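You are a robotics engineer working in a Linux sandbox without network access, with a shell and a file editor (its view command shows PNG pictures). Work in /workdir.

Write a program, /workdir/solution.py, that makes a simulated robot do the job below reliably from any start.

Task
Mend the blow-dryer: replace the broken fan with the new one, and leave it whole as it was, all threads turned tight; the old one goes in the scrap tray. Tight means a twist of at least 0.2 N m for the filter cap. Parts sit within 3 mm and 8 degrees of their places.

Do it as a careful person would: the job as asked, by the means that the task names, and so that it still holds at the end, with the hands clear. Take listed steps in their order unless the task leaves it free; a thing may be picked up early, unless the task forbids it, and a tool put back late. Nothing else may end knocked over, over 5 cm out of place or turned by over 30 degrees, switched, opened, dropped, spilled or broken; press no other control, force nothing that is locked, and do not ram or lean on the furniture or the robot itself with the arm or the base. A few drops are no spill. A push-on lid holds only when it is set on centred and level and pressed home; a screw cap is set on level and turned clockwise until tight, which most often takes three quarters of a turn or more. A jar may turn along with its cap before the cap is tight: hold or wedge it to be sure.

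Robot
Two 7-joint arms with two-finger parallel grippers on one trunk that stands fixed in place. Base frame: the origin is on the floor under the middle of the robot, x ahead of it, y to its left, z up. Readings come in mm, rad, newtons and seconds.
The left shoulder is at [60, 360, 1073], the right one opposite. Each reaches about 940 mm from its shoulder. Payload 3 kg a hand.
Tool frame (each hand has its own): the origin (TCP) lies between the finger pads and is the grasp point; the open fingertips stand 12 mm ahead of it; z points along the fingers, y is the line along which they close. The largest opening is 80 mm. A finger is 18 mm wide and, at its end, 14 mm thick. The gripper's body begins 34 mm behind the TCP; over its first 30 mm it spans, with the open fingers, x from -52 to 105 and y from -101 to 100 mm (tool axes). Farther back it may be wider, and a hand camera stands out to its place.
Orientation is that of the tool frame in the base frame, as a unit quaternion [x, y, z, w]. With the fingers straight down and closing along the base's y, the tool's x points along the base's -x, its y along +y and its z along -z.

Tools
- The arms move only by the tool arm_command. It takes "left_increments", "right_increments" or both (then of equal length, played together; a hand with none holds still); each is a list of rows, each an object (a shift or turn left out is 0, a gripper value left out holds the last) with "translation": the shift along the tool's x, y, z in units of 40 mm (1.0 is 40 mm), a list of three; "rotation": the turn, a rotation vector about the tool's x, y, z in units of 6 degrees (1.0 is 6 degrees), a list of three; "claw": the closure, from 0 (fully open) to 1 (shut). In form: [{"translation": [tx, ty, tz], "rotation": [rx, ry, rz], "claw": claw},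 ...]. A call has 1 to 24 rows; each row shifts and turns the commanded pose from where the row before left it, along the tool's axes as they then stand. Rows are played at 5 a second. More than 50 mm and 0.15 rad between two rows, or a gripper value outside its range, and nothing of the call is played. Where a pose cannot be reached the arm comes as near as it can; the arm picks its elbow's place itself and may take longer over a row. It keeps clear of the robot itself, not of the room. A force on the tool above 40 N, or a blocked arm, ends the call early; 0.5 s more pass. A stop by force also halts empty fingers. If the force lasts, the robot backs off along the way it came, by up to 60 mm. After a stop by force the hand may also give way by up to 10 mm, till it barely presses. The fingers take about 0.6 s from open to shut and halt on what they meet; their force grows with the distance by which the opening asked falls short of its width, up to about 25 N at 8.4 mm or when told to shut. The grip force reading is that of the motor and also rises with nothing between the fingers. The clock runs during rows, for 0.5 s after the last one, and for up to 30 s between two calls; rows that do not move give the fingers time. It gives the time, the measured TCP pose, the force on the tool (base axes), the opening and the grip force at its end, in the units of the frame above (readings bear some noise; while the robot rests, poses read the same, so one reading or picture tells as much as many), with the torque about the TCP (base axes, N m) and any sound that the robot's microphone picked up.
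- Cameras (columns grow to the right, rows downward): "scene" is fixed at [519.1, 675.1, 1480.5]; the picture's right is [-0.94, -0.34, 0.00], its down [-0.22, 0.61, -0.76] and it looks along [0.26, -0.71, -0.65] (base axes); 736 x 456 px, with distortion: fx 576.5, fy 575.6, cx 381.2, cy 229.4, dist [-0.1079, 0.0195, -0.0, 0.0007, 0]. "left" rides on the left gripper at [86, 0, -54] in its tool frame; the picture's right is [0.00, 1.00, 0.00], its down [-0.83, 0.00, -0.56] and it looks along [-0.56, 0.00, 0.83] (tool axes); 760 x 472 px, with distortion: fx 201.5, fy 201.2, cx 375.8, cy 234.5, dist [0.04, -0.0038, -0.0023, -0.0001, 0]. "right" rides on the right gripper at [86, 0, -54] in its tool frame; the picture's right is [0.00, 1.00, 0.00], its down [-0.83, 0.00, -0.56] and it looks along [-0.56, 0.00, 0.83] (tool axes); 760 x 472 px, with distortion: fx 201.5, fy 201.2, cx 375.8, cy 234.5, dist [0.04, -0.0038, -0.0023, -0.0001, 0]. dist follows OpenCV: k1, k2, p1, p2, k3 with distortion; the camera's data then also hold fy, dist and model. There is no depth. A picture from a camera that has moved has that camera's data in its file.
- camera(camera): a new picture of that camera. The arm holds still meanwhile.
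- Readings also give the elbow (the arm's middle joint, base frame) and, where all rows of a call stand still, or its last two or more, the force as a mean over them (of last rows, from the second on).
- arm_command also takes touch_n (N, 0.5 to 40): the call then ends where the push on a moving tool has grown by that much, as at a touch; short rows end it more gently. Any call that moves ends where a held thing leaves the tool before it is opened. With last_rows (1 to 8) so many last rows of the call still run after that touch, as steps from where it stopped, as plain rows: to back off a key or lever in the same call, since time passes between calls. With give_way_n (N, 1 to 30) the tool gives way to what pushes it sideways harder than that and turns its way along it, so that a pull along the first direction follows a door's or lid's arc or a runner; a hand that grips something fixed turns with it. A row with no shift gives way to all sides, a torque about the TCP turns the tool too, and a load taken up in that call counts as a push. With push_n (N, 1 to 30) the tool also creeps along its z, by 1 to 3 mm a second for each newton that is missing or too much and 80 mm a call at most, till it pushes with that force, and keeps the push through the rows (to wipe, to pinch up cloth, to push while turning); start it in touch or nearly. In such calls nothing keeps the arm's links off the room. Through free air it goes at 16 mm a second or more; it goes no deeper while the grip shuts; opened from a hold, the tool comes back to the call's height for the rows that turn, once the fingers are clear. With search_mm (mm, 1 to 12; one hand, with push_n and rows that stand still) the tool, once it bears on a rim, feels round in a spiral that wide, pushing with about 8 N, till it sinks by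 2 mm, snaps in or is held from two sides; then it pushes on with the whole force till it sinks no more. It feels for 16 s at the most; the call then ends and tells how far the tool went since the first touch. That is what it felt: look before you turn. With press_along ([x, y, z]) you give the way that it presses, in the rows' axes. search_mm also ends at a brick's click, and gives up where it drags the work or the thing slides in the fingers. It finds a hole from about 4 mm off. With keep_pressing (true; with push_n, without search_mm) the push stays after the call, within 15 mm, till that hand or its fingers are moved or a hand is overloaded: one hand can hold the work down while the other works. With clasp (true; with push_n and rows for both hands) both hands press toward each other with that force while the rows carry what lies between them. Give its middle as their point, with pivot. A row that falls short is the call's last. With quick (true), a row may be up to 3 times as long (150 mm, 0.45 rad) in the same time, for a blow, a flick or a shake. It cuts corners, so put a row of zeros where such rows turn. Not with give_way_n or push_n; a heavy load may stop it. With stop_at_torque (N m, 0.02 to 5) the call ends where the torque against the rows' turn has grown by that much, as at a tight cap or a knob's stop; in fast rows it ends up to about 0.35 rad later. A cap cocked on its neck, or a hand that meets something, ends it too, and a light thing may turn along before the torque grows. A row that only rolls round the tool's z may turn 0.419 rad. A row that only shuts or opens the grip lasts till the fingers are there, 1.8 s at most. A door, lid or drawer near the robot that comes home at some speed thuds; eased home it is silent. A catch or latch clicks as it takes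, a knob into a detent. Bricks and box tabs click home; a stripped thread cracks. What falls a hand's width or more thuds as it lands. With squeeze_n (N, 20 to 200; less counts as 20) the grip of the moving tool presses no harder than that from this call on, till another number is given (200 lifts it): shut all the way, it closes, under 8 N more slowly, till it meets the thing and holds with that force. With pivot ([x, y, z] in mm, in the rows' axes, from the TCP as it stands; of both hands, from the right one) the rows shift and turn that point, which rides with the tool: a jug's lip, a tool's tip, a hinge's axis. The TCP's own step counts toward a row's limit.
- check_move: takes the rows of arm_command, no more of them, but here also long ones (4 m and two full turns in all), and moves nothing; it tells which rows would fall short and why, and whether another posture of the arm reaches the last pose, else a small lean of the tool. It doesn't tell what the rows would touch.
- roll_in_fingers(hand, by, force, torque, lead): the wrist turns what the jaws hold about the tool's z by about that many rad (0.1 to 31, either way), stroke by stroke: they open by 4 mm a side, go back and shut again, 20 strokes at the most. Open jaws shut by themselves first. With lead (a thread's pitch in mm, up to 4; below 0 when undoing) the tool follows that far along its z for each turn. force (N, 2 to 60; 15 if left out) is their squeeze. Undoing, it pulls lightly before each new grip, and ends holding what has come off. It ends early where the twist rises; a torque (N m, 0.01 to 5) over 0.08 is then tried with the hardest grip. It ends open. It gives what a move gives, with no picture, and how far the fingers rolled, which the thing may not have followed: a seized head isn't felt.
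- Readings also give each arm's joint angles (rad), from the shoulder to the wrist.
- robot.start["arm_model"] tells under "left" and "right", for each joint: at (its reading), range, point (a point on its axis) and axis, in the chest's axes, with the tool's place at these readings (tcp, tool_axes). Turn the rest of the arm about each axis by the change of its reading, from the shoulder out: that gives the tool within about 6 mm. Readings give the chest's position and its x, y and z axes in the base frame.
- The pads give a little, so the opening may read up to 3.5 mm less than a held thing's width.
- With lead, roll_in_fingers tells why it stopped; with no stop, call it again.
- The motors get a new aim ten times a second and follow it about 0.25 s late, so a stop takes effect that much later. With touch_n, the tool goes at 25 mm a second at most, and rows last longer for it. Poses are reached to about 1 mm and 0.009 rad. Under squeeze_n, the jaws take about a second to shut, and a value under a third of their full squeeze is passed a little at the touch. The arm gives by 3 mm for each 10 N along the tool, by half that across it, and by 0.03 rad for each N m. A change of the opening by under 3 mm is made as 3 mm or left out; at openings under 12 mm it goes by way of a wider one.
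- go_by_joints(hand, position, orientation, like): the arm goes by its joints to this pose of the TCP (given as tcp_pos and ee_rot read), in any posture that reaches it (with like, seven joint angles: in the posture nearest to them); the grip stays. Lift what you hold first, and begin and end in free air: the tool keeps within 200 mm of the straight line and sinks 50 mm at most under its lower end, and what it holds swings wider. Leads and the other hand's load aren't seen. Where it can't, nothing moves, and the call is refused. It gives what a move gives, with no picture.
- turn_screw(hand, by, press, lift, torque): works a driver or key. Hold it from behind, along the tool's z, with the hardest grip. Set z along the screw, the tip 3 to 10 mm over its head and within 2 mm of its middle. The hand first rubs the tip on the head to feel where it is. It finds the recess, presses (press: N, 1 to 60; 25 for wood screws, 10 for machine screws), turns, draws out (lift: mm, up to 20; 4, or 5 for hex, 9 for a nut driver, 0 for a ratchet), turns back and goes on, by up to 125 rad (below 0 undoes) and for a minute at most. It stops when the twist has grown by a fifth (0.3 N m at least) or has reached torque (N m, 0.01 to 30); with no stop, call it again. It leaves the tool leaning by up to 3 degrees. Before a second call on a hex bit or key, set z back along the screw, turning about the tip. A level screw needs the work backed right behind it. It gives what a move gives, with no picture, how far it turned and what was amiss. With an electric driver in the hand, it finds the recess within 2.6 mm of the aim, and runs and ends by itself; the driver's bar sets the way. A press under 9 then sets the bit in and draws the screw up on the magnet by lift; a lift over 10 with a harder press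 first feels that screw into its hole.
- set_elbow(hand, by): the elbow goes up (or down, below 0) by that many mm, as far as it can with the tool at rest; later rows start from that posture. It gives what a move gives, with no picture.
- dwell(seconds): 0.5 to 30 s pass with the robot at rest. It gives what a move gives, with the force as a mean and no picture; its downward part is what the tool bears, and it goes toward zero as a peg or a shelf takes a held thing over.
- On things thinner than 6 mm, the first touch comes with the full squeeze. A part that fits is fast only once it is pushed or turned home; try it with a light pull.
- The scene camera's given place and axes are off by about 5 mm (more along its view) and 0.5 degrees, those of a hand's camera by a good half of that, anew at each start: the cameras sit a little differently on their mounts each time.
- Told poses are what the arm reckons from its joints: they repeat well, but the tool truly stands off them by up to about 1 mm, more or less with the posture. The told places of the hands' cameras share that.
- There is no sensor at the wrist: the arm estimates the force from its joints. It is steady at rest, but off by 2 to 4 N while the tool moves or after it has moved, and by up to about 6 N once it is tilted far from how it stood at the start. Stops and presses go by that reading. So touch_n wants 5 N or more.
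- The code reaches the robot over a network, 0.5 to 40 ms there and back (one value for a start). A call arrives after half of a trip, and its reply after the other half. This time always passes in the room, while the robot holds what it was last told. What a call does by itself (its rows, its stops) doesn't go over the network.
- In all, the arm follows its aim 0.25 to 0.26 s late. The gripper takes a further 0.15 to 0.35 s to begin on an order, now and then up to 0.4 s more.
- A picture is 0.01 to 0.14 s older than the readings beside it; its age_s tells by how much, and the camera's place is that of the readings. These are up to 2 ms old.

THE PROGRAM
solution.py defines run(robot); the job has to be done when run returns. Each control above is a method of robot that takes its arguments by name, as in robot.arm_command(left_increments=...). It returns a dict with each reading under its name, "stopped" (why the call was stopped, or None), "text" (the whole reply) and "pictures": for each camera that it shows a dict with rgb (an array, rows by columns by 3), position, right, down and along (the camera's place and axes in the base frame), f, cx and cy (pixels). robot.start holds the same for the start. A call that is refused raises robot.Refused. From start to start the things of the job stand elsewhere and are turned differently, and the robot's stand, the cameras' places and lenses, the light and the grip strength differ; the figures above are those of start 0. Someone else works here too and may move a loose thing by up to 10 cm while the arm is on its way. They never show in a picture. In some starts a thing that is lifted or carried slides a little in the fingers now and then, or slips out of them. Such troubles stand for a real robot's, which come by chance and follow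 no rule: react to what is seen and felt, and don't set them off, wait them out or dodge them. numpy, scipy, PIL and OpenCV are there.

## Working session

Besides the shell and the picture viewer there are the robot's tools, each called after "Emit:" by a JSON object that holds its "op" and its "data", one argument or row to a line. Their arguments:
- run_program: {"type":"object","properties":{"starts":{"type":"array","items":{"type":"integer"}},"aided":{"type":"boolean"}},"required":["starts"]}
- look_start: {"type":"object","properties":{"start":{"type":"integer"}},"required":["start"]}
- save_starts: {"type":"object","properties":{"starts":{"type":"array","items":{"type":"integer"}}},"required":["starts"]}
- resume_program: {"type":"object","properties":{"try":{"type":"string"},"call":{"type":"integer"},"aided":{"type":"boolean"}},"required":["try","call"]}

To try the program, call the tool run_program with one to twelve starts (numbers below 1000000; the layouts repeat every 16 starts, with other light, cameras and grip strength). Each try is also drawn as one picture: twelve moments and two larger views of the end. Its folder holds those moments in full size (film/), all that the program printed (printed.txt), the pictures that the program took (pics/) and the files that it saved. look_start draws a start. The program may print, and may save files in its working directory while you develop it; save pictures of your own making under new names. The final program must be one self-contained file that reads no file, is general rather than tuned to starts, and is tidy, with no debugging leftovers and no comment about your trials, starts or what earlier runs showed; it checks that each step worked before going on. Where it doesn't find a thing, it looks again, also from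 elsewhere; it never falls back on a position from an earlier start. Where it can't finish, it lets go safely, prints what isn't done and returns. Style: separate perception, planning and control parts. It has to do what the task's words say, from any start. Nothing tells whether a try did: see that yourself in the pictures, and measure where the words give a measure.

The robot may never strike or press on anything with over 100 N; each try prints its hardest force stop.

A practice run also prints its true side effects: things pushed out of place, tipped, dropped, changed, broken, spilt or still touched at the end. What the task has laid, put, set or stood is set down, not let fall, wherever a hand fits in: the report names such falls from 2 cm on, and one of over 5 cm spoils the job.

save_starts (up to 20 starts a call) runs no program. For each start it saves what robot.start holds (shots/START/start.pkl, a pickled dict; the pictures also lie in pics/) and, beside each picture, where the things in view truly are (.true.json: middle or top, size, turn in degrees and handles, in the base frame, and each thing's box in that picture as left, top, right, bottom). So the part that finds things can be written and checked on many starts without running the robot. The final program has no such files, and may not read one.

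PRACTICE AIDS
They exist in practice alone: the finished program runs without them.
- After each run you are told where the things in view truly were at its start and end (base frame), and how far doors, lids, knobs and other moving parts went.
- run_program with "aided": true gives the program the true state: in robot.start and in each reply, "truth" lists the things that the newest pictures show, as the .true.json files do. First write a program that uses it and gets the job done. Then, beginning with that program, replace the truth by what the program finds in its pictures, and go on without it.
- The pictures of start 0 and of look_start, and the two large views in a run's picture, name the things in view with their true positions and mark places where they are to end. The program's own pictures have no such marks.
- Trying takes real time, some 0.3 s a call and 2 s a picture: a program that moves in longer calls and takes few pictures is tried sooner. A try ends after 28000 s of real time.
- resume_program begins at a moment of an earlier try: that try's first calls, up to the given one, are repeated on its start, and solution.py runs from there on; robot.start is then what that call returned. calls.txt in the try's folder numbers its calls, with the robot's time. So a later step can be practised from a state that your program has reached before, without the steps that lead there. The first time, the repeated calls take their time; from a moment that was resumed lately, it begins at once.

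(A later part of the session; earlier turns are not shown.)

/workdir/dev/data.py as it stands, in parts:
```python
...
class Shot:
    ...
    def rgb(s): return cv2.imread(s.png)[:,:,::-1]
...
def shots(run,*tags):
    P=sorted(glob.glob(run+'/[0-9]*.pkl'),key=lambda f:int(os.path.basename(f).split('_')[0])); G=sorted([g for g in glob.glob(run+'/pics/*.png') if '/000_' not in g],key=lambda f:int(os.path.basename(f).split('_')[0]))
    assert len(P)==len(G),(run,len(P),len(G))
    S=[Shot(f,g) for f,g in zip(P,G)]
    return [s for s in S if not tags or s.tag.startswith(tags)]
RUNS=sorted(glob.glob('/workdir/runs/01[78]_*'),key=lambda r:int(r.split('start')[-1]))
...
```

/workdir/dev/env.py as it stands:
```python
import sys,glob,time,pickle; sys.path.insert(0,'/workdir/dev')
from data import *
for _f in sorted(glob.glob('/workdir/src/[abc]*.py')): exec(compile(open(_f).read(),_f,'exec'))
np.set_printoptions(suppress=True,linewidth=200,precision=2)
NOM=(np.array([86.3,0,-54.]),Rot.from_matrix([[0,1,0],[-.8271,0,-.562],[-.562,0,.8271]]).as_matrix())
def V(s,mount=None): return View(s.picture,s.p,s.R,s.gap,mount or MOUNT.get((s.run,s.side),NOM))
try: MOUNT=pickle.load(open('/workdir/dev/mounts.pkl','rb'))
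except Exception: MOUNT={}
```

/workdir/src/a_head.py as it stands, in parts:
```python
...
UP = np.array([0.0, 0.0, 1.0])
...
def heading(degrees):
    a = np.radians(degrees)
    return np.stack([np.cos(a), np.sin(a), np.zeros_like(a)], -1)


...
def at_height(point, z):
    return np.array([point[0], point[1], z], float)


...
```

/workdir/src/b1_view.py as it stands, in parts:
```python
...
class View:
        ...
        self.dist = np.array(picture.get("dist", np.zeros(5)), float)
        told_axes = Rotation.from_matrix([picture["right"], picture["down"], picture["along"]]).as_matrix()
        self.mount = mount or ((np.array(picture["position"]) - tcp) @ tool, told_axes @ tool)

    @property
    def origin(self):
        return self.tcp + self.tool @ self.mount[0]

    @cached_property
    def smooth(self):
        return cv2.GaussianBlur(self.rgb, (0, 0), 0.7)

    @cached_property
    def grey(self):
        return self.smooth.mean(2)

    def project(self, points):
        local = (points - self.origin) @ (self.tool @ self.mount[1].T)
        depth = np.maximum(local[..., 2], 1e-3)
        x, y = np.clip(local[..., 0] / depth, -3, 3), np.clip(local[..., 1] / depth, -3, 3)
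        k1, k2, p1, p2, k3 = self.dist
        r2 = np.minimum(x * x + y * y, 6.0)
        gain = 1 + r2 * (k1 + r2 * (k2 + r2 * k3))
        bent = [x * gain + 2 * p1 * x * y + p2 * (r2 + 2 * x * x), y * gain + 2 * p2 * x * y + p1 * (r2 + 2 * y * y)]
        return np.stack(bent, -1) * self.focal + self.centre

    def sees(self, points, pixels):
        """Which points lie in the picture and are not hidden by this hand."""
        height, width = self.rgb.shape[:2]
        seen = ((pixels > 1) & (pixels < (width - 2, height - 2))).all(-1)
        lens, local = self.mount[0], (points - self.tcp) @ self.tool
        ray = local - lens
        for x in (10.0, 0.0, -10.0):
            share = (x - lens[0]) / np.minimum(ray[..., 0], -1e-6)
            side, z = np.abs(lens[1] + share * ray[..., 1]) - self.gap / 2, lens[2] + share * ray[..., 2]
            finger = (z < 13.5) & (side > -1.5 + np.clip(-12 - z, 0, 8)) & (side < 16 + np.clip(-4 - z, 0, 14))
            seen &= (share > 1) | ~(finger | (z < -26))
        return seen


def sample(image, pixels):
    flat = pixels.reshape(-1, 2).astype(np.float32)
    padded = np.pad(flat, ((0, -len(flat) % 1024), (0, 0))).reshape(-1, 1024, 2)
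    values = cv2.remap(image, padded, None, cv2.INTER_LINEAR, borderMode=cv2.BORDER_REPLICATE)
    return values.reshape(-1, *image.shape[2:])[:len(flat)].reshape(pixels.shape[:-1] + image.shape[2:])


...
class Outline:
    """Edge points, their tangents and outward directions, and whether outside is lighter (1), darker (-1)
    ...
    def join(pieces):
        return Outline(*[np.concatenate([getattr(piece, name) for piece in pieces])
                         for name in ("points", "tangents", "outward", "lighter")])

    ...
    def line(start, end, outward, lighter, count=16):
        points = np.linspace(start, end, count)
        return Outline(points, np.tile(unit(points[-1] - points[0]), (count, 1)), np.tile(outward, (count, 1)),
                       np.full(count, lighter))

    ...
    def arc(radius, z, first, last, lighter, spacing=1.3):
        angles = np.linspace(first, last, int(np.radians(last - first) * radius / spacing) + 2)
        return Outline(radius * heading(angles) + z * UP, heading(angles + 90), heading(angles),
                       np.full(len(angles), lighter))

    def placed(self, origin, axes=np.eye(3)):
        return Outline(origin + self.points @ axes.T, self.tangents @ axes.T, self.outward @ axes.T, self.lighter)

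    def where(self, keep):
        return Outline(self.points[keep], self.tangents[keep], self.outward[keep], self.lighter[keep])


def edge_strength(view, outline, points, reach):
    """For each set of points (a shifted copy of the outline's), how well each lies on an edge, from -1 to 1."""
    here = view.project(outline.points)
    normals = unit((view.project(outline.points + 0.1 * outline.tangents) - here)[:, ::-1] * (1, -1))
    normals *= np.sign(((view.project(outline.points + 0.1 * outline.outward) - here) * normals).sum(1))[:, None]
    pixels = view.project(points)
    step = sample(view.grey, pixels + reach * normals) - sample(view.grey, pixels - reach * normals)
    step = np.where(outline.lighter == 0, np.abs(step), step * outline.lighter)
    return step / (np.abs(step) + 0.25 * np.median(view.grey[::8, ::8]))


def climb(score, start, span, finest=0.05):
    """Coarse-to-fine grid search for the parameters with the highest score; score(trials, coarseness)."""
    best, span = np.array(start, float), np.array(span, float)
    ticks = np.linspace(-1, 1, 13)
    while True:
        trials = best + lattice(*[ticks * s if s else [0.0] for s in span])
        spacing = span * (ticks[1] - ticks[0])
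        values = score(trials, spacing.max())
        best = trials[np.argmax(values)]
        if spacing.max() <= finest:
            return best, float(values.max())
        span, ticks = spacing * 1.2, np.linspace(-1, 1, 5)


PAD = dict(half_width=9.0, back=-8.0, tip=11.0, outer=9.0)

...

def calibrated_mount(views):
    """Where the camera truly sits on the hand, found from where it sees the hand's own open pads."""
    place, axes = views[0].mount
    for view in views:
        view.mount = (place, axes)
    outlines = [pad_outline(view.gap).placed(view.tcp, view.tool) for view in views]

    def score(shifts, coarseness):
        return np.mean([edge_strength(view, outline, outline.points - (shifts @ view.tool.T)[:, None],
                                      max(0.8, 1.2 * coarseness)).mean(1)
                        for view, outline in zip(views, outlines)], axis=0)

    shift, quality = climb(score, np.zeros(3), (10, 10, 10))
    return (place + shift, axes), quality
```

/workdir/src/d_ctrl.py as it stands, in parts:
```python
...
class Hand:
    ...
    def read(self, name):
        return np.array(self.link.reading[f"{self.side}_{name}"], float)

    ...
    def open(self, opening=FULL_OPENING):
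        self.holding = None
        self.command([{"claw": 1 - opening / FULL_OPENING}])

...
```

View /workdir/dev/v.png

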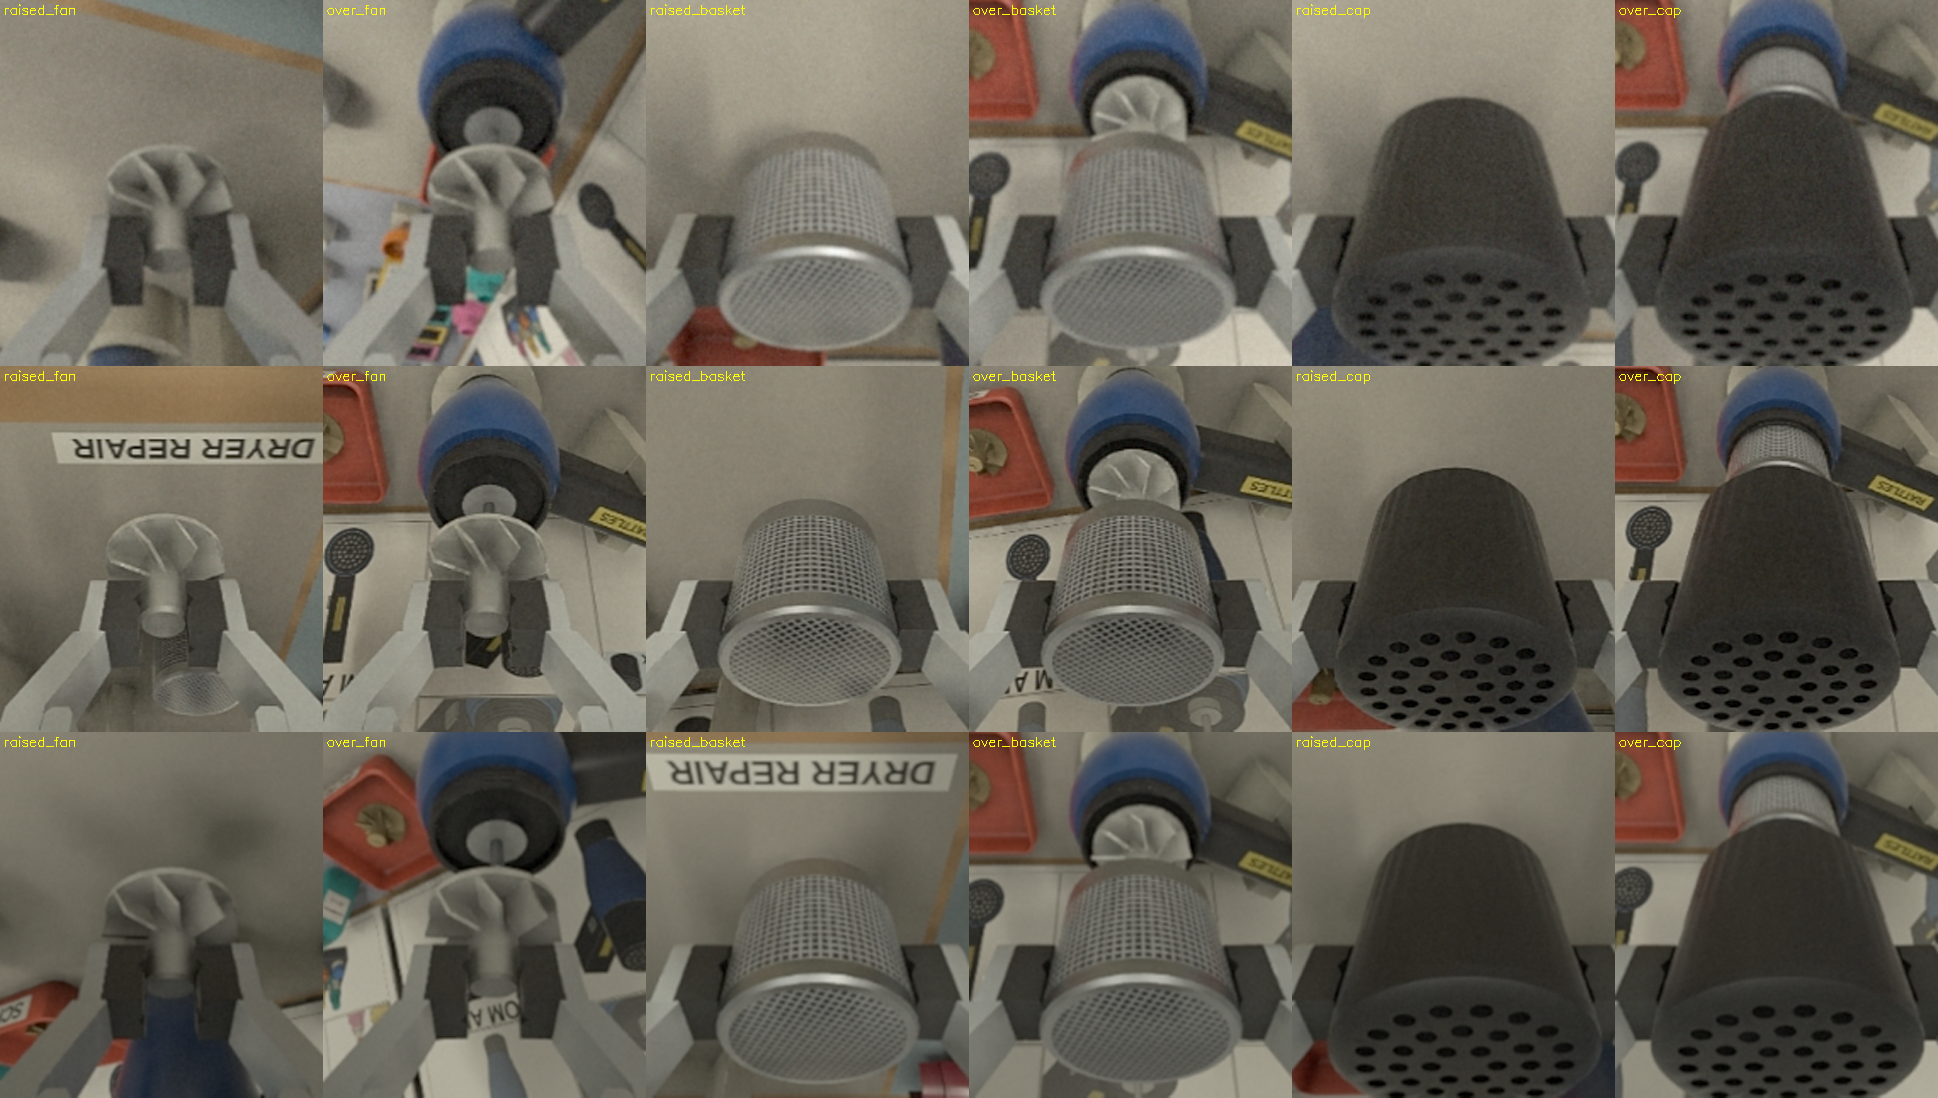

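```bash
cd /workdir; python - <<'E'
import re
s=open('src/b1_view.py').read()
a=s.index('PAD = dict('); b=s.index('def calibrated_mount')
s=s[:a]+'''PAD_SHIFT = np.array([1.8, 0.0, -3.3])


def pad_outline(gap):
    """The dark finger pads as the hand's own camera sees them, in the tool frame."""
    pieces = []
    for side in (1.0, -1.0):
        inner, root, outer = side * (gap / 2 + np.array([1.5, 8.1, 8.93]))
        pieces += [Outline.line((9, inner, 11), (9, root, 11), (0, 0, 1), 1, 12),
                   Outline.line((9, outer, 9.5), (9, outer, -1), (0, side, 0), 1),
                   Outline.line((6, root, -3.23), (-7, root, -3.23), (0, side, 0), 1),
                   Outline.line((-9, inner, -3.23), (-9, root - side, -3.23), (-1, 0, 0), 1, 12)]
    return Outline.join(pieces).placed(PAD_SHIFT)


'''+s[b:]
a=s.index('    step = sample(view.grey'); b=s.index('def climb')
s=s[:a]+'''    step = sample(view.tones, pixels + reach * normals) - sample(view.tones, pixels - reach * normals)
    step = ndimage.uniform_filter1d(step, 5, axis=-2)
    step = np.where(outline.lighter == 0, np.linalg.norm(step, axis=-1), step[..., 0] * outline.lighter)
    return step / (np.abs(step) + 0.25 * view.brightness)


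'''+s[b:]
s=s.replace('''    @cached_property
    def smooth(self):
        return cv2.GaussianBlur(self.rgb, (0, 0), 0.7)

    @cached_property
    def grey(self):
        return self.smooth.mean(2)
''','''    @cached_property
    def tones(self):
        """Lightness, blue against yellow, and red against green."""
        mix = np.array([[1 / 3, 1 / 3, 1 / 3], [-0.5, -0.5, 1], [1, -1, 0]], np.float32)
        return cv2.GaussianBlur(self.rgb, (0, 0), 0.7) @ mix.T

    @cached_property
    def brightness(self):
        return float(np.median(self.rgb[::8, ::8]))
''').replace('''    def sees(self, points, pixels):
        """Which points lie in the picture and are not hidden by this hand."""
''','''    def sees(self, points):
        """Which points lie in the picture and are not hidden by this hand."""
        pixels = self.project(points)
''')
s+='''
# Edges of round things, from the foot: kind, radius, height or heights, and whether outside is lighter.
SHAPES = {
    "filter cap": [("far", 29.3, 51.4, 1), ("near", 29.3, 51.0, -1), ("sides", 29.3, (4, 48), 1), ("near", 29.2, 0.3, 1)],
    "lint basket": [("far", 23.0, 38.0, 0), ("near", 23.0, 37.0, -1), ("sides", 22.0, (4, 34), 0), ("near", 22.0, 0.3, 0)],
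    "new fan": [("far", 6.4, 23.8, -1), ("near", 6.4, 23.8, 0), ("near", 19.5, 0.5, 0)],
    "broken fan": [("far", 6.4, 23.8, 0), ("near", 6.4, 23.8, 0), ("near", 19.5, 0.5, -1)],
    "motor": [("far", 11.0, 0.0, -1), ("near", 11.0, 0.0, -1)],
}


def round_outline(shape, eye):
    """The edges of a shape as seen from a point, both in the shape's own frame."""
    toward, distance = np.degrees(np.arctan2(eye[1], eye[0])), np.hypot(eye[0], eye[1])
    pieces = []
    for kind, radius, z, lighter in shape:
        half = np.degrees(np.arccos(min(radius / max(distance, 1e-6), 0.9)))
        if kind == "near":
            pieces.append(Outline.arc(radius, z, toward - half, toward + half, lighter, radius ** 0.5 / 4))
        elif kind == "far":
            pieces.append(Outline.arc(radius, z, toward + half, toward + 360 - half, lighter, radius ** 0.5 / 4))
        elif distance > 1.3 * radius:
            for out in heading(toward + np.array([half, -half])):
                pieces.append(Outline.line(radius * out + z[0] * UP, radius * out + z[1] * UP, out, lighter, 20))
    return Outline.join(pieces)


def visible_outline(view, shape, foot, axes=np.eye(3)):
    outline = round_outline(shape, (view.origin - foot) @ axes).placed(foot, axes)
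    return outline.where(view.sees(outline.points))


def fit_shape(views, shape, foot, span, axes=np.eye(3)):
    """The place of a shape near a guess, and how well its edges match there."""
    for span in (np.array(span, float), np.minimum(span, 0.8)):
        pairs = [(view, visible_outline(view, shape, foot, axes)) for view in views]
        pairs = [(view, outline) for view, outline in pairs if len(outline.points) > 15]
        if not pairs:
            return foot, 0.0

        def score(shifts, coarseness):
            return np.mean([edge_strength(view, outline, outline.points + shifts[:, None],
                                          max(0.8, 0.6 * coarseness * view.scale_at(foot))).mean(1)
                            for view, outline in pairs], axis=0)

        shift, quality = climb(score, np.zeros(3), span)
        foot = foot + shift
    return foot, quality

'''
s=s.replace('''    def sees(self''','''    def scale_at(self, point):
        """Pixels to the millimetre."""
        return self.focal[0] / np.linalg.norm(point - self.origin)

    def sees(self''')
open('src/b1_view.py','w').write(s)
E
cat > dev/cal3.py <<'E'
exec(open('/workdir/dev/env.py').read())
M={}
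for run in sorted(glob.glob('/workdir/runs/0*_start*')):
    if not glob.glob(run+'/*_wide.pkl'): continue
    for side in ('left','right'):
        S=[s for s in shots(run) if s.side==side and s.gap>79.5 and s.tag in('wide','survey')][:3]
        M[run,side],q=calibrated_mount([V(s,NOM) for s in S])
pickle.dump(M,open('/workdir/dev/mounts.pkl','wb'))
D=np.array([m[0]-NOM[0] for m in M.values()]); print(len(D),D.mean(0),D.std(0),np.abs(D).max(0))
E
python dev/cal3.py
cat > dev/fit0.py <<'E'
exec(open('/workdir/dev/env.py').read())
for tag,name,z in (('seated_cap','filter cap',858),('seated_basket','lint basket',864),('seated_old','broken fan',871),('shaft','motor',870)):
    rows=[]
    for run in RUNS:
        S=shots(run,tag)
        if len(S)<2: continue
        vs=[V(s) for s in S]; g=at_height(S[1].p,z)
        both,q=fit_shape(vs,SHAPES[name],g,(5,5,5))
        one=[fit_shape([v],SHAPES[name],both,(2,2,3))[0]-both for v in vs]
        c=shots(run,'seated_cap')[0].foot('filter cap')
        rows.append(np.r_[both-at_height(c,z),q,one[0]@vs[0].tool,one[1]@vs[1].tool])
    rows=np.array(rows); print(tag); 
    if len(sys.argv)>1: print(rows)
    print(rows.mean(0),'\n',rows.std(0))
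E
time python dev/fit0.py
```

```text
26 [ 0.37 -0.11 -0.51] [2.35 1.56 3.43] [5.68 3.96 6.8 ]
seated_cap
[ 0.11 -0.43 -2.12  0.25 -0.6  -0.12  0.35 -1.14  0.13  1.04] 
 [0.21 0.52 0.38 0.02 0.39 0.21 0.39 0.38 0.16 0.28]
seated_basket
[ 0.54  0.62 -0.41  0.33 -0.55 -0.32  0.72 -1.36  0.22  1.54] 
 [0.47 0.75 0.32 0.02 0.35 0.26 0.42 0.46 0.34 0.59]
seated_old
[ 0.21  0.9  -0.78  0.39  1.37  0.12 -1.86  1.48 -0.25 -1.92] 
 [0.42 0.47 0.56 0.02 0.66 0.17 1.12 0.36 0.21 0.53]
shaft
[ 0.37  0.73  0.64  0.54  1.95  0.06 -2.06  1.92 -0.05 -1.97] 
 [0.26 0.56 0.44 0.04 0.64 0.17 0.64 0.58 0.14 0.73]
real	0m16.854s
user	0m15.935s
sys	0m1.935s
```

```bash
cd /workdir && ls && cat src/a_head.py src/b0_scene.py src/b1_view.py
```

```text
dev
pics
runs
shots
solution.py
src
start0
"""Replace the broken fan of a blow-dryer that stands nose-down in its stand.

Filter cap and lint basket come off and wait on the mat, the old fan goes in the scrap tray, the new
one is pressed on, and basket and cap go back. Lengths are in mm, in the base frame unless stated.
"""
import itertools
from dataclasses import dataclass, field
from functools import cached_property

import cv2
import numpy as np
from scipy import ndimage
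from scipy.spatial.transform import Rotation

UP = np.array([0.0, 0.0, 1.0])


@dataclass(frozen=True)
class Part:
    """A round part. Heights count from its foot, the seat's from the bench."""
    name: str
    radius: float
    height: float
    seat: float
    grip_width: float
    tips_above_foot: float


CAP = Part("filter cap", 29.5, 52.0, 118.0, 58.5, 25.0)
BASKET = Part("lint basket", 23.0, 38.5, 124.0, 45.4, 16.5)
OLD_FAN = Part("broken fan", 19.5, 24.0, 131.0, 13.0, 13.5)
NEW_FAN = Part("new fan", 19.5, 24.0, 131.0, 13.0, 13.5)

THREAD_PITCH = 3.0
HANDLE_TOP = 105.0
TRAY_HALF, TRAY_RIM, TRAY_FLOOR = 50.0, 26.0, 4.0
FULL_OPENING = 80.0


class Trouble(Exception):
    """A step could not be done."""


def unit(v):
    return v / np.linalg.norm(v, axis=-1, keepdims=True)


def turn(axis, degrees):
    return Rotation.from_euler(axis, degrees, degrees=True).as_matrix()


def heading(degrees):
    a = np.radians(degrees)
    return np.stack([np.cos(a), np.sin(a), np.zeros_like(a)], -1)


def attitude(yaw, lean=0.0, spin=0.0):
    """Fingers down with the camera behind them as seen along yaw; lean tips the fingers forward."""
    return turn("z", yaw) @ np.diag([-1.0, 1.0, -1.0]) @ turn("y", -lean) @ turn("z", spin)


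def at_height(point, z):
    return np.array([point[0], point[1], z], float)


def lattice(*axes):
    return np.stack(np.meshgrid(*axes, indexing="ij"), -1).reshape(-1, len(axes))


@dataclass
class Scene:
    """What is known of the bench. Places are those of a thing's foot."""
    axis: np.ndarray
    handle: float
    tray: np.ndarray = None
    tray_yaw: float = 0.0
    clutter: np.ndarray = None
    bare_spots: np.ndarray = None
    lying: dict = field(default_factory=dict)
    fitted: list = field(default_factory=lambda: [OLD_FAN, BASKET, CAP])

    @property
    def bench(self):
        return self.axis[2]

    def seat(self, part):
        return self.axis + part.seat * UP


# ---------------------------------------------------------------------------------------------
# Perception
# ---------------------------------------------------------------------------------------------

class View:
    """A hand camera's picture, with the pose and opening of the hand that took it."""

    def __init__(self, picture, tcp, tool, gap, mount=None):
        self.rgb = np.ascontiguousarray(picture["rgb"], np.float32)
        self.tcp, self.tool, self.gap = tcp, tool, gap
        self.focal = np.array([picture["f"], picture.get("fy", picture["f"])])
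        self.centre = np.array([picture["cx"], picture["cy"]])
        self.dist = np.array(picture.get("dist", np.zeros(5)), float)
        told_axes = Rotation.from_matrix([picture["right"], picture["down"], picture["along"]]).as_matrix()
        self.mount = mount or ((np.array(picture["position"]) - tcp) @ tool, told_axes @ tool)

    @property
    def origin(self):
        return self.tcp + self.tool @ self.mount[0]

    @cached_property
    def tones(self):
        """Lightness, blue against yellow, and red against green."""
        mix = np.array([[1 / 3, 1 / 3, 1 / 3], [-0.5, -0.5, 1], [1, -1, 0]], np.float32)
        return cv2.GaussianBlur(self.rgb, (0, 0), 0.7) @ mix.T

    @cached_property
    def brightness(self):
        return float(np.median(self.rgb[::8, ::8]))

    def project(self, points):
        local = (points - self.origin) @ (self.tool @ self.mount[1].T)
        depth = np.maximum(local[..., 2], 1e-3)
        x, y = np.clip(local[..., 0] / depth, -3, 3), np.clip(local[..., 1] / depth, -3, 3)
        k1, k2, p1, p2, k3 = self.dist
        r2 = np.minimum(x * x + y * y, 6.0)
        gain = 1 + r2 * (k1 + r2 * (k2 + r2 * k3))
        bent = [x * gain + 2 * p1 * x * y + p2 * (r2 + 2 * x * x), y * gain + 2 * p2 * x * y + p1 * (r2 + 2 * y * y)]
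        return np.stack(bent, -1) * self.focal + self.centre

    def scale_at(self, point):
        """Pixels to the millimetre."""
        return self.focal[0] / np.linalg.norm(point - self.origin)

    def sees(self, points):
        """Which points lie in the picture and are not hidden by this hand."""
        pixels = self.project(points)
        height, width = self.rgb.shape[:2]
        seen = ((pixels > 1) & (pixels < (width - 2, height - 2))).all(-1)
        lens, local = self.mount[0], (points - self.tcp) @ self.tool
        ray = local - lens
        for x in (10.0, 0.0, -10.0):
            share = (x - lens[0]) / np.minimum(ray[..., 0], -1e-6)
            side, z = np.abs(lens[1] + share * ray[..., 1]) - self.gap / 2, lens[2] + share * ray[..., 2]
            finger = (z < 13.5) & (side > -1.5 + np.clip(-12 - z, 0, 8)) & (side < 16 + np.clip(-4 - z, 0, 14))
            seen &= (share > 1) | ~(finger | (z < -26))
        return seen


def sample(image, pixels):
    flat = pixels.reshape(-1, 2).astype(np.float32)
    padded = np.pad(flat, ((0, -len(flat) % 1024), (0, 0))).reshape(-1, 1024, 2)
    values = cv2.remap(image, padded, None, cv2.INTER_LINEAR, borderMode=cv2.BORDER_REPLICATE)
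    return values.reshape(-1, *image.shape[2:])[:len(flat)].reshape(pixels.shape[:-1] + image.shape[2:])


@dataclass
class Outline:
    """Edge points, their tangents and outward directions, and whether outside is lighter (1), darker (-1)
    or either (0)."""
    points: np.ndarray
    tangents: np.ndarray
    outward: np.ndarray
    lighter: np.ndarray

    @staticmethod
    def join(pieces):
        return Outline(*[np.concatenate([getattr(piece, name) for piece in pieces])
                         for name in ("points", "tangents", "outward", "lighter")])

    @staticmethod
    def line(start, end, outward, lighter, count=16):
        points = np.linspace(start, end, count)
        return Outline(points, np.tile(unit(points[-1] - points[0]), (count, 1)), np.tile(outward, (count, 1)),
                       np.full(count, lighter))

    @staticmethod
    def arc(radius, z, first, last, lighter, spacing=1.3):
        angles = np.linspace(first, last, int(np.radians(last - first) * radius / spacing) + 2)
        return Outline(radius * heading(angles) + z * UP, heading(angles + 90), heading(angles),
                       np.full(len(angles), lighter))

    def placed(self, origin, axes=np.eye(3)):
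        return Outline(origin + self.points @ axes.T, self.tangents @ axes.T, self.outward @ axes.T, self.lighter)

    def where(self, keep):
        return Outline(self.points[keep], self.tangents[keep], self.outward[keep], self.lighter[keep])


def edge_strength(view, outline, points, reach):
    """For each set of points (a shifted copy of the outline's), how well each lies on an edge, from -1 to 1."""
    here = view.project(outline.points)
    normals = unit((view.project(outline.points + 0.1 * outline.tangents) - here)[:, ::-1] * (1, -1))
    normals *= np.sign(((view.project(outline.points + 0.1 * outline.outward) - here) * normals).sum(1))[:, None]
    pixels = view.project(points)
    step = sample(view.tones, pixels + reach * normals) - sample(view.tones, pixels - reach * normals)
    step = ndimage.uniform_filter1d(step, 5, axis=-2)
    step = np.where(outline.lighter == 0, np.linalg.norm(step, axis=-1), step[..., 0] * outline.lighter)
    return step / (np.abs(step) + 0.25 * view.brightness)


def climb(score, start, span, finest=0.05):
    """Coarse-to-fine grid search for the parameters with the highest score; score(trials, coarseness)."""
    best, span = np.array(start, float), np.array(span, float)
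    ticks = np.linspace(-1, 1, 13)
    while True:
        trials = best + lattice(*[ticks * s if s else [0.0] for s in span])
        spacing = span * (ticks[1] - ticks[0])
        values = score(trials, spacing.max())
        best = trials[np.argmax(values)]
        if spacing.max() <= finest:
            return best, float(values.max())
        span, ticks = spacing * 1.2, np.linspace(-1, 1, 5)


PAD_SHIFT = np.array([1.8, 0.0, -3.3])


def pad_outline(gap):
    """The dark finger pads as the hand's own camera sees them, in the tool frame."""
    pieces = []
    for side in (1.0, -1.0):
        inner, root, outer = side * (gap / 2 + np.array([1.5, 8.1, 8.93]))
        pieces += [Outline.line((9, inner, 11), (9, root, 11), (0, 0, 1), 1, 12),
                   Outline.line((9, outer, 9.5), (9, outer, -1), (0, side, 0), 1),
                   Outline.line((6, root, -3.23), (-7, root, -3.23), (0, side, 0), 1),
                   Outline.line((-9, inner, -3.23), (-9, root - side, -3.23), (-1, 0, 0), 1, 12)]
    return Outline.join(pieces).placed(PAD_SHIFT)


def calibrated_mount(views):
    """Where the camera truly sits on the hand, found from where it sees the hand's own open pads."""
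    place, axes = views[0].mount
    for view in views:
        view.mount = (place, axes)
    outlines = [pad_outline(view.gap).placed(view.tcp, view.tool) for view in views]

    def score(shifts, coarseness):
        return np.mean([edge_strength(view, outline, outline.points - (shifts @ view.tool.T)[:, None],
                                      max(0.8, 1.2 * coarseness)).mean(1)
                        for view, outline in zip(views, outlines)], axis=0)

    shift, quality = climb(score, np.zeros(3), (10, 10, 10))
    return (place + shift, axes), quality


# Edges of round things, from the foot: kind, radius, height or heights, and whether outside is lighter.
SHAPES = {
    "filter cap": [("far", 29.3, 51.4, 1), ("near", 29.3, 51.0, -1), ("sides", 29.3, (4, 48), 1), ("near", 29.2, 0.3, 1)],
    "lint basket": [("far", 23.0, 38.0, 0), ("near", 23.0, 37.0, -1), ("sides", 22.0, (4, 34), 0), ("near", 22.0, 0.3, 0)],
    "new fan": [("far", 6.4, 23.8, -1), ("near", 6.4, 23.8, 0), ("near", 19.5, 0.5, 0)],
    "broken fan": [("far", 6.4, 23.8, 0), ("near", 6.4, 23.8, 0), ("near", 19.5, 0.5, -1)],
    "motor": [("far", 11.0, 0.0, -1), ("near", 11.0, 0.0, -1)],
}


def round_outline(shape, eye):
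    """The edges of a shape as seen from a point, both in the shape's own frame."""
    toward, distance = np.degrees(np.arctan2(eye[1], eye[0])), np.hypot(eye[0], eye[1])
    pieces = []
    for kind, radius, z, lighter in shape:
        half = np.degrees(np.arccos(min(radius / max(distance, 1e-6), 0.9)))
        if kind == "near":
            pieces.append(Outline.arc(radius, z, toward - half, toward + half, lighter, radius ** 0.5 / 4))
        elif kind == "far":
            pieces.append(Outline.arc(radius, z, toward + half, toward + 360 - half, lighter, radius ** 0.5 / 4))
        elif distance > 1.3 * radius:
            for out in heading(toward + np.array([half, -half])):
                pieces.append(Outline.line(radius * out + z[0] * UP, radius * out + z[1] * UP, out, lighter, 20))
    return Outline.join(pieces)


def visible_outline(view, shape, foot, axes=np.eye(3)):
    outline = round_outline(shape, (view.origin - foot) @ axes).placed(foot, axes)
    return outline.where(view.sees(outline.points))


def fit_shape(views, shape, foot, span, axes=np.eye(3)):
    """The place of a shape near a guess, and how well its edges match there."""
    for span in (np.array(span, float), np.minimum(span, 0.8)):
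        pairs = [(view, visible_outline(view, shape, foot, axes)) for view in views]
        pairs = [(view, outline) for view, outline in pairs if len(outline.points) > 15]
        if not pairs:
            return foot, 0.0

        def score(shifts, coarseness):
            return np.mean([edge_strength(view, outline, outline.points + shifts[:, None],
                                          max(0.8, 0.6 * coarseness * view.scale_at(foot))).mean(1)
                            for view, outline in pairs], axis=0)

        shift, quality = climb(score, np.zeros(3), span)
        foot = foot + shift
    return foot, quality
```

```bash
cd /workdir && cat src/c_plan.py src/d_ctrl.py
```

```text
# ---------------------------------------------------------------------------------------------
# Planning
# ---------------------------------------------------------------------------------------------

SHOULDER = {"left": np.array([60.0, 360.0, 1073.0]), "right": np.array([60.0, -360.0, 1073.0])}
YAW_RANGE = {"left": (-200, 70), "right": (-70, 200)}
AMPLE_ROOM = 16.0
BODY_BOXES = [
    [(-22, -101, -64), (22, 101, -34)],
    [(-30, -101, -130), (30, 101, -64)],
    [(-52, -16, -84), (-22, 16, -40)],
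    [(70, -16, -82), (106, 16, -42)],
    [(22, -8, -100), (72, 8, -58)],
    [(-48, -48, -260), (48, 48, -102)],
]


@dataclass(frozen=True)
class Pose:
    point: np.ndarray
    yaw: float = 0.0
    lean: float = 0.0

    @property
    def axes(self):
        return attitude(self.yaw, self.lean)

    def shifted(self, by):
        return Pose(self.point + by, self.yaw, self.lean)

    def lifted_to(self, z):
        return Pose(at_height(self.point, z), self.yaw, self.lean)


def spare_reach(side, pose):
    """How much farther the arm could stretch at this pose."""
    fingers = pose.axes[:, 2]
    to_wrist = pose.point - 207 * fingers - SHOULDER[side]
    along = to_wrist @ fingers
    return 719 - np.hypot(np.linalg.norm(to_wrist - along * fingers) - 88, along)


def within_reach(side, pose, spare=12.0):
    """The pose, drawn back toward the shoulder as far as the arm needs."""
    back = unit(at_height(SHOULDER[side] - pose.point, 0))
    while spare_reach(side, pose) < spare:
        pose = pose.shifted(4 * back)
    return pose


def hand_boxes(opening):
    h = opening / 2
    fingers = [[(-9, h, -8), (9, h + 14, 12)], [(-9, -h - 14, -8), (9, -h, 12)],
               [(-11, h, -34), (11, h + 27, -8)], [(-11, -h - 27, -34), (11, -h, -8)]]
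    return np.array(BODY_BOXES + fingers, np.float32)


def box_points(low, high, spacing=6.0):
    grid = lattice(*[np.linspace(a, b, int((b - a) / spacing) + 2) for a, b in zip(low, high)])
    return grid[((grid == low) | (grid == high)).any(1)]


def post_points(foot, radius, height):
    ring = radius * heading(np.arange(0, 360, 340 / radius))
    side = [ring + z * UP for z in np.linspace(0, height, int(height / 6) + 2)]
    return foot + np.vstack(side + [ring / 2 + height * UP, [height * UP]])


def hand_points(pose, opening):
    return pose.point + np.vstack([box_points(*box, 12.0) for box in hand_boxes(opening)]) @ pose.axes.T


class Obstacles:
    """Points on everything that a hand has to keep off, above a level bench."""

    def __init__(self, bench, clouds):
        self.bench = bench
        self.points = np.vstack(clouds).astype(np.float32)

    def near(self, point):
        return Obstacles(self.bench, [self.points[np.linalg.norm(self.points - point, axis=1) < 260]])

    def room(self, pose, opening):
        boxes, axes = hand_boxes(opening), pose.axes
        middle, half = boxes.mean(1), (boxes[:, 1] - boxes[:, 0]) / 2
        lowest = (middle @ axes[2] - half @ np.abs(axes[2]))[:len(BODY_BOXES)].min()
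        local = ((self.points - pose.point) @ axes).astype(np.float32)
        local = local[(local[:, 2] < 12 + AMPLE_ROOM) & (np.abs(local[:, 0] - 27) < 79 + AMPLE_ROOM)]
        outside = np.maximum(np.abs(local[:, None] - middle) - half, 0)
        nearest = np.sqrt((outside ** 2).sum(-1).min(initial=AMPLE_ROOM ** 2))
        return min(nearest, pose.point[2] + lowest - self.bench)


def obstacles(scene, ignoring=None, extra=()):
    along_handle = turn("z", scene.handle).T
    body = CAP.seat + CAP.height if CAP in scene.fitted else OLD_FAN.seat
    clouds = [post_points(scene.axis, 36, CAP.seat), post_points(scene.axis, 28, body),
              scene.axis + box_points((25, -14, 0), (136, 14, HANDLE_TOP)) @ along_handle,
              scene.axis + box_points((85, -27, 0), (97, 27, 96)) @ along_handle,
              scene.clutter, *extra]
    walls = box_points((-TRAY_HALF, -TRAY_HALF, 0), (TRAY_HALF, TRAY_HALF, TRAY_RIM))
    clouds.append(scene.tray + walls[np.abs(walls[:, :2]).max(1) == TRAY_HALF] @ turn("z", scene.tray_yaw).T)
    clouds += [post_points(foot, part.radius, part.height) for part, foot in scene.lying.items() if part != ignoring]
    return Obstacles(scene.bench, clouds)


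def grip_height(part, lean=0.0):
    """Height of the TCP over the foot of a gripped part."""
    a = np.radians(abs(lean))
    return part.tips_above_foot + 12 * np.cos(a) + 9 * np.sin(a)


def approach_opening(part):
    return min(FULL_OPENING, part.grip_width + 20)


def yaws(side, step=10):
    return range(YAW_RANGE[side][0], YAW_RANGE[side][1] + 1, step)


def ranked(side, options, around, opening, least_room=2.0):
    """Of (pose, cost) options, the poses that are clear and in reach, best first."""
    around = around.near(options[0][0].point)
    scored = []
    for pose, cost in options:
        reach = min(spare_reach(side, pose), spare_reach(side, pose.shifted(50 * UP)))
        room = around.room(pose, opening) if reach > 0 else 0
        if room >= least_room:
            scored.append((cost - room - 0.2 * min(reach, 15), len(scored), pose))
    return [pose for *_, pose in sorted(scored)]


def working_side(scene):
    """The arm that best reaches straight down on the dryer."""
    return max(SHOULDER, key=lambda side: spare_reach(side, Pose(scene.seat(CAP) + 60 * UP)))


def grasps(scene, side, part, foot):
    """Ways to take an upright part off the bench. The cap is only taken along its axis, to be turned."""
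    leans = (0,) if part == CAP else (0, 10, -10, 20, -20)
    options = [(Pose(foot + grip_height(part, lean) * UP, yaw, lean), 0.25 * abs(lean) + 0.01 * abs(yaw))
               for lean in leans for yaw in yaws(side, 5)]
    poses = ranked(side, options, obstacles(scene, ignoring=part), approach_opening(part))
    seated = scene.seat(part) - foot
    return [pose for pose in poses if spare_reach(side, pose.shifted(seated + 30 * UP)) > -2]


def parking_places(scene, side, part):
    """Poses that stand a part held straight on a bare spot of the mat, well off everything else."""
    around = obstacles(scene, ignoring=part)
    things = around.points[::3, :2]
    options = []
    for spot in scene.bare_spots:
        gap = np.linalg.norm(things - spot[:2], axis=1).min() - part.radius
        if gap > 20:
            cost = 0.02 * np.linalg.norm(spot - scene.axis) - 0.3 * min(gap, 65)
            options += [(Pose(spot + grip_height(part) * UP, yaw), cost + 0.02 * abs(yaw)) for yaw in (0, 40, -40)]
    options = sorted(options, key=lambda option: option[1])[:240]
    return ranked(side, options, around, approach_opening(part), least_room=6.0) if options else []


def holds_on_handle(scene, side):
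    """Poses that rest shut fingertips on the handle, leaning away to leave room over the fan."""
    spot = scene.axis + 55 * heading(scene.handle) + HANDLE_TOP * UP
    options = []
    for yaw, lean in itertools.product(yaws(side), (45, 52)):
        aside = abs((yaw - scene.handle) % 360 - 180)
        if aside <= 70:
            axes = attitude(yaw, lean)
            options.append((Pose(spot - axes @ (9, 0, 12), yaw, lean), 0.1 * aside + 0.1 * lean))
    around = obstacles(scene)
    around.points = around.points[np.linalg.norm(around.points - spot, axis=1) > 45]
    return ranked(side, options, around, 0.0) if options else []


def pulls(scene, side, foot, other_hand):
    """Ways to take the seated old fan by its hub beside the hand that holds the dryer down."""
    around = obstacles(scene, extra=[hand_points(other_hand, 0.0), hand_points(other_hand.shifted(-30 * UP), 0.0)])
    around.points = around.points[np.linalg.norm(around.points[:, :2] - foot[:2], axis=1) > 30]
    options = [(Pose(foot + grip_height(OLD_FAN, lean) * UP, yaw, lean), 0.1 * lean + 0.01 * abs(yaw))
               for lean in (0, 8, 15, 22, 28) for yaw in yaws(side)]
    return ranked(side, options, around, approach_opening(OLD_FAN), least_room=5.0)


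def tray_places(scene, side, held_lean):
    """Poses that set the old fan on the tray's floor, at most a little tilted."""
    options = []
    for offset in lattice((-15, 0, 15), (-15, 0, 15), (0,)):
        foot = scene.tray + turn("z", scene.tray_yaw) @ offset + TRAY_FLOOR * UP
        for tilt, yaw in itertools.product((0, 7, 14), yaws(side)):
            lean = held_lean - tilt
            point = foot + (grip_height(OLD_FAN, held_lean) + OLD_FAN.radius * np.sin(np.radians(tilt))) * UP
            options.append((Pose(point, yaw, lean), 0.2 * tilt + 0.08 * np.linalg.norm(offset) + 0.005 * abs(yaw)))
    return ranked(side, options, obstacles(scene), OLD_FAN.grip_width + 10)


# ---------------------------------------------------------------------------------------------
# Control
# ---------------------------------------------------------------------------------------------

class Slipped(Trouble):
    """A carried part has left the fingers."""


class Link:
    """The robot and its newest readings."""

    def __init__(self, robot):
        self.robot = robot
        self.reading = robot.start

    def call(self, control, **arguments):
        try:
            self.reading = getattr(self.robot, control)(**arguments)
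        except self.robot.Refused as refusal:
            raise Trouble(f"{control} was refused: {refusal}") from None
        return self.reading


class Hand:
    """One arm with its gripper and camera."""

    def __init__(self, link, side):
        self.link, self.side = link, side
        self.holding = None
        self.lens_shift = np.zeros(3)

    def read(self, name):
        return np.array(self.link.reading[f"{self.side}_{name}"], float)

    @property
    def point(self):
        return self.read("tcp_pos")

    @property
    def axes(self):
        return Rotation.from_quat(self.read("ee_rot")).as_matrix()

    @property
    def gap(self):
        return float(self.read("finger_gap"))

    @property
    def lift_force(self):
        return self.read("wrist_force")[2]

    @property
    def pose(self):
        axes = self.axes
        yaw = np.degrees(np.arctan2(-axes[0, 1], axes[1, 1]))
        wrist = np.degrees(self.read("joint angles")[6] - 0.45) * (1 if self.side == "left" else -1)
        yaw += 360 * round((wrist - yaw) / 360)
        return Pose(self.point, yaw, np.degrees(np.arctan2(axes[:, 2] @ heading(yaw), -axes[2, 2])))

    def rows_along(self, path, step=40.0, turn_step=7.5):
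        rows, last = [], self.pose
        point, axes = self.point, self.axes
        for goal in path:
            swing = np.hypot(goal.yaw - last.yaw, goal.lean - last.lean)
            count = max(1, int(np.ceil(max(np.linalg.norm(goal.point - last.point) / step, swing / turn_step))))
            for share in np.arange(1, count + 1) / count:
                next_point = last.point + share * (goal.point - last.point)
                next_axes = attitude(last.yaw + share * (goal.yaw - last.yaw),
                                     last.lean + share * (goal.lean - last.lean))
                rotation = Rotation.from_matrix(axes.T @ next_axes).as_rotvec(degrees=True)
                rows.append({"translation": (axes.T @ (next_point - point) / 40).tolist(),
                             "rotation": (rotation / 6).tolist()})
                point, axes = next_point, next_axes
            last = goal
        return rows

    def command(self, rows, **options):
        """Play rows. Returns why they were cut short, or None."""
        for first in range(0, len(rows), 24):
            reply = self.link.call("arm_command", **{f"{self.side}_increments": rows[first:first + 24]}, **options)
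            if self.holding and self.gap < self.holding.grip_width - 5:
                raise Slipped(f"the {self.holding.name} slipped out of the fingers")
            if reply["stopped"]:
                return reply["stopped"]
        return None

    def can_follow(self, *path):
        rows = self.rows_along(path, step=120.0, turn_step=40.0)
        reply = self.link.robot.check_move(**{f"{self.side}_increments": rows})
        return "every row is in reach" in reply["text"]

    def move(self, *path, step=40.0):
        stopped = self.command(self.rows_along(path, step))
        if stopped and np.linalg.norm(self.point - path[-1].point) > 6:
            raise Trouble(f"the {self.side} arm did not get through: {stopped}")

    def settle(self, pose, within=0.35):
        """Move to a pose, and correct until the readings agree with it sideways."""
        self.move(pose, step=20.0)
        for _ in range(4):
            if np.linalg.norm((self.point - pose.point)[:2]) <= within:
                break
            self.move(pose)

    def path_over(self, pose, height):
        """Up to a safe height, across, and no farther down than that."""
        now = self.pose
        rise = [within_reach(self.side, now.lifted_to(height), 0.0)] if now.point[2] < height - 3 else []
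        return rise + [pose.lifted_to(max(height, pose.point[2]))]

    def lower(self, pose, step=5.0, force=5.0):
        """Go gently toward a pose. Returns whether something was touched on the way."""
        return bool(self.command(self.rows_along([pose], step), touch_n=force))

    def shift(self, by, step=20.0, **options):
        """Shift the commanded pose, which keeps whatever push the hand already has."""
        count = max(1, int(np.ceil(np.linalg.norm(by) / step)))
        return self.command([{"translation": (self.axes.T @ by / count / 40).tolist()}] * count, **options)

    def open(self, opening=FULL_OPENING):
        self.holding = None
        self.command([{"claw": 1 - opening / FULL_OPENING}])

    def grip(self, part):
        """Shut the fingers. Returns whether they hold something as wide as the part."""
        self.command([{"claw": 1.0}])
        self.holding = part if abs(self.gap - part.grip_width) < 2.5 else None
        return self.holding is not None

    def roll(self, by, torque):
        lead = THREAD_PITCH * np.sign(by)
        return self.link.call("roll_in_fingers", hand=self.side, by=by, force=25, torque=torque, lead=lead)

    def look(self):
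        picture = self.link.robot.camera(camera=self.side)["pictures"][self.side]
        view = View(picture, self.point, self.axes, self.gap)
        view.origin += view.tool @ self.lens_shift
        return view
```

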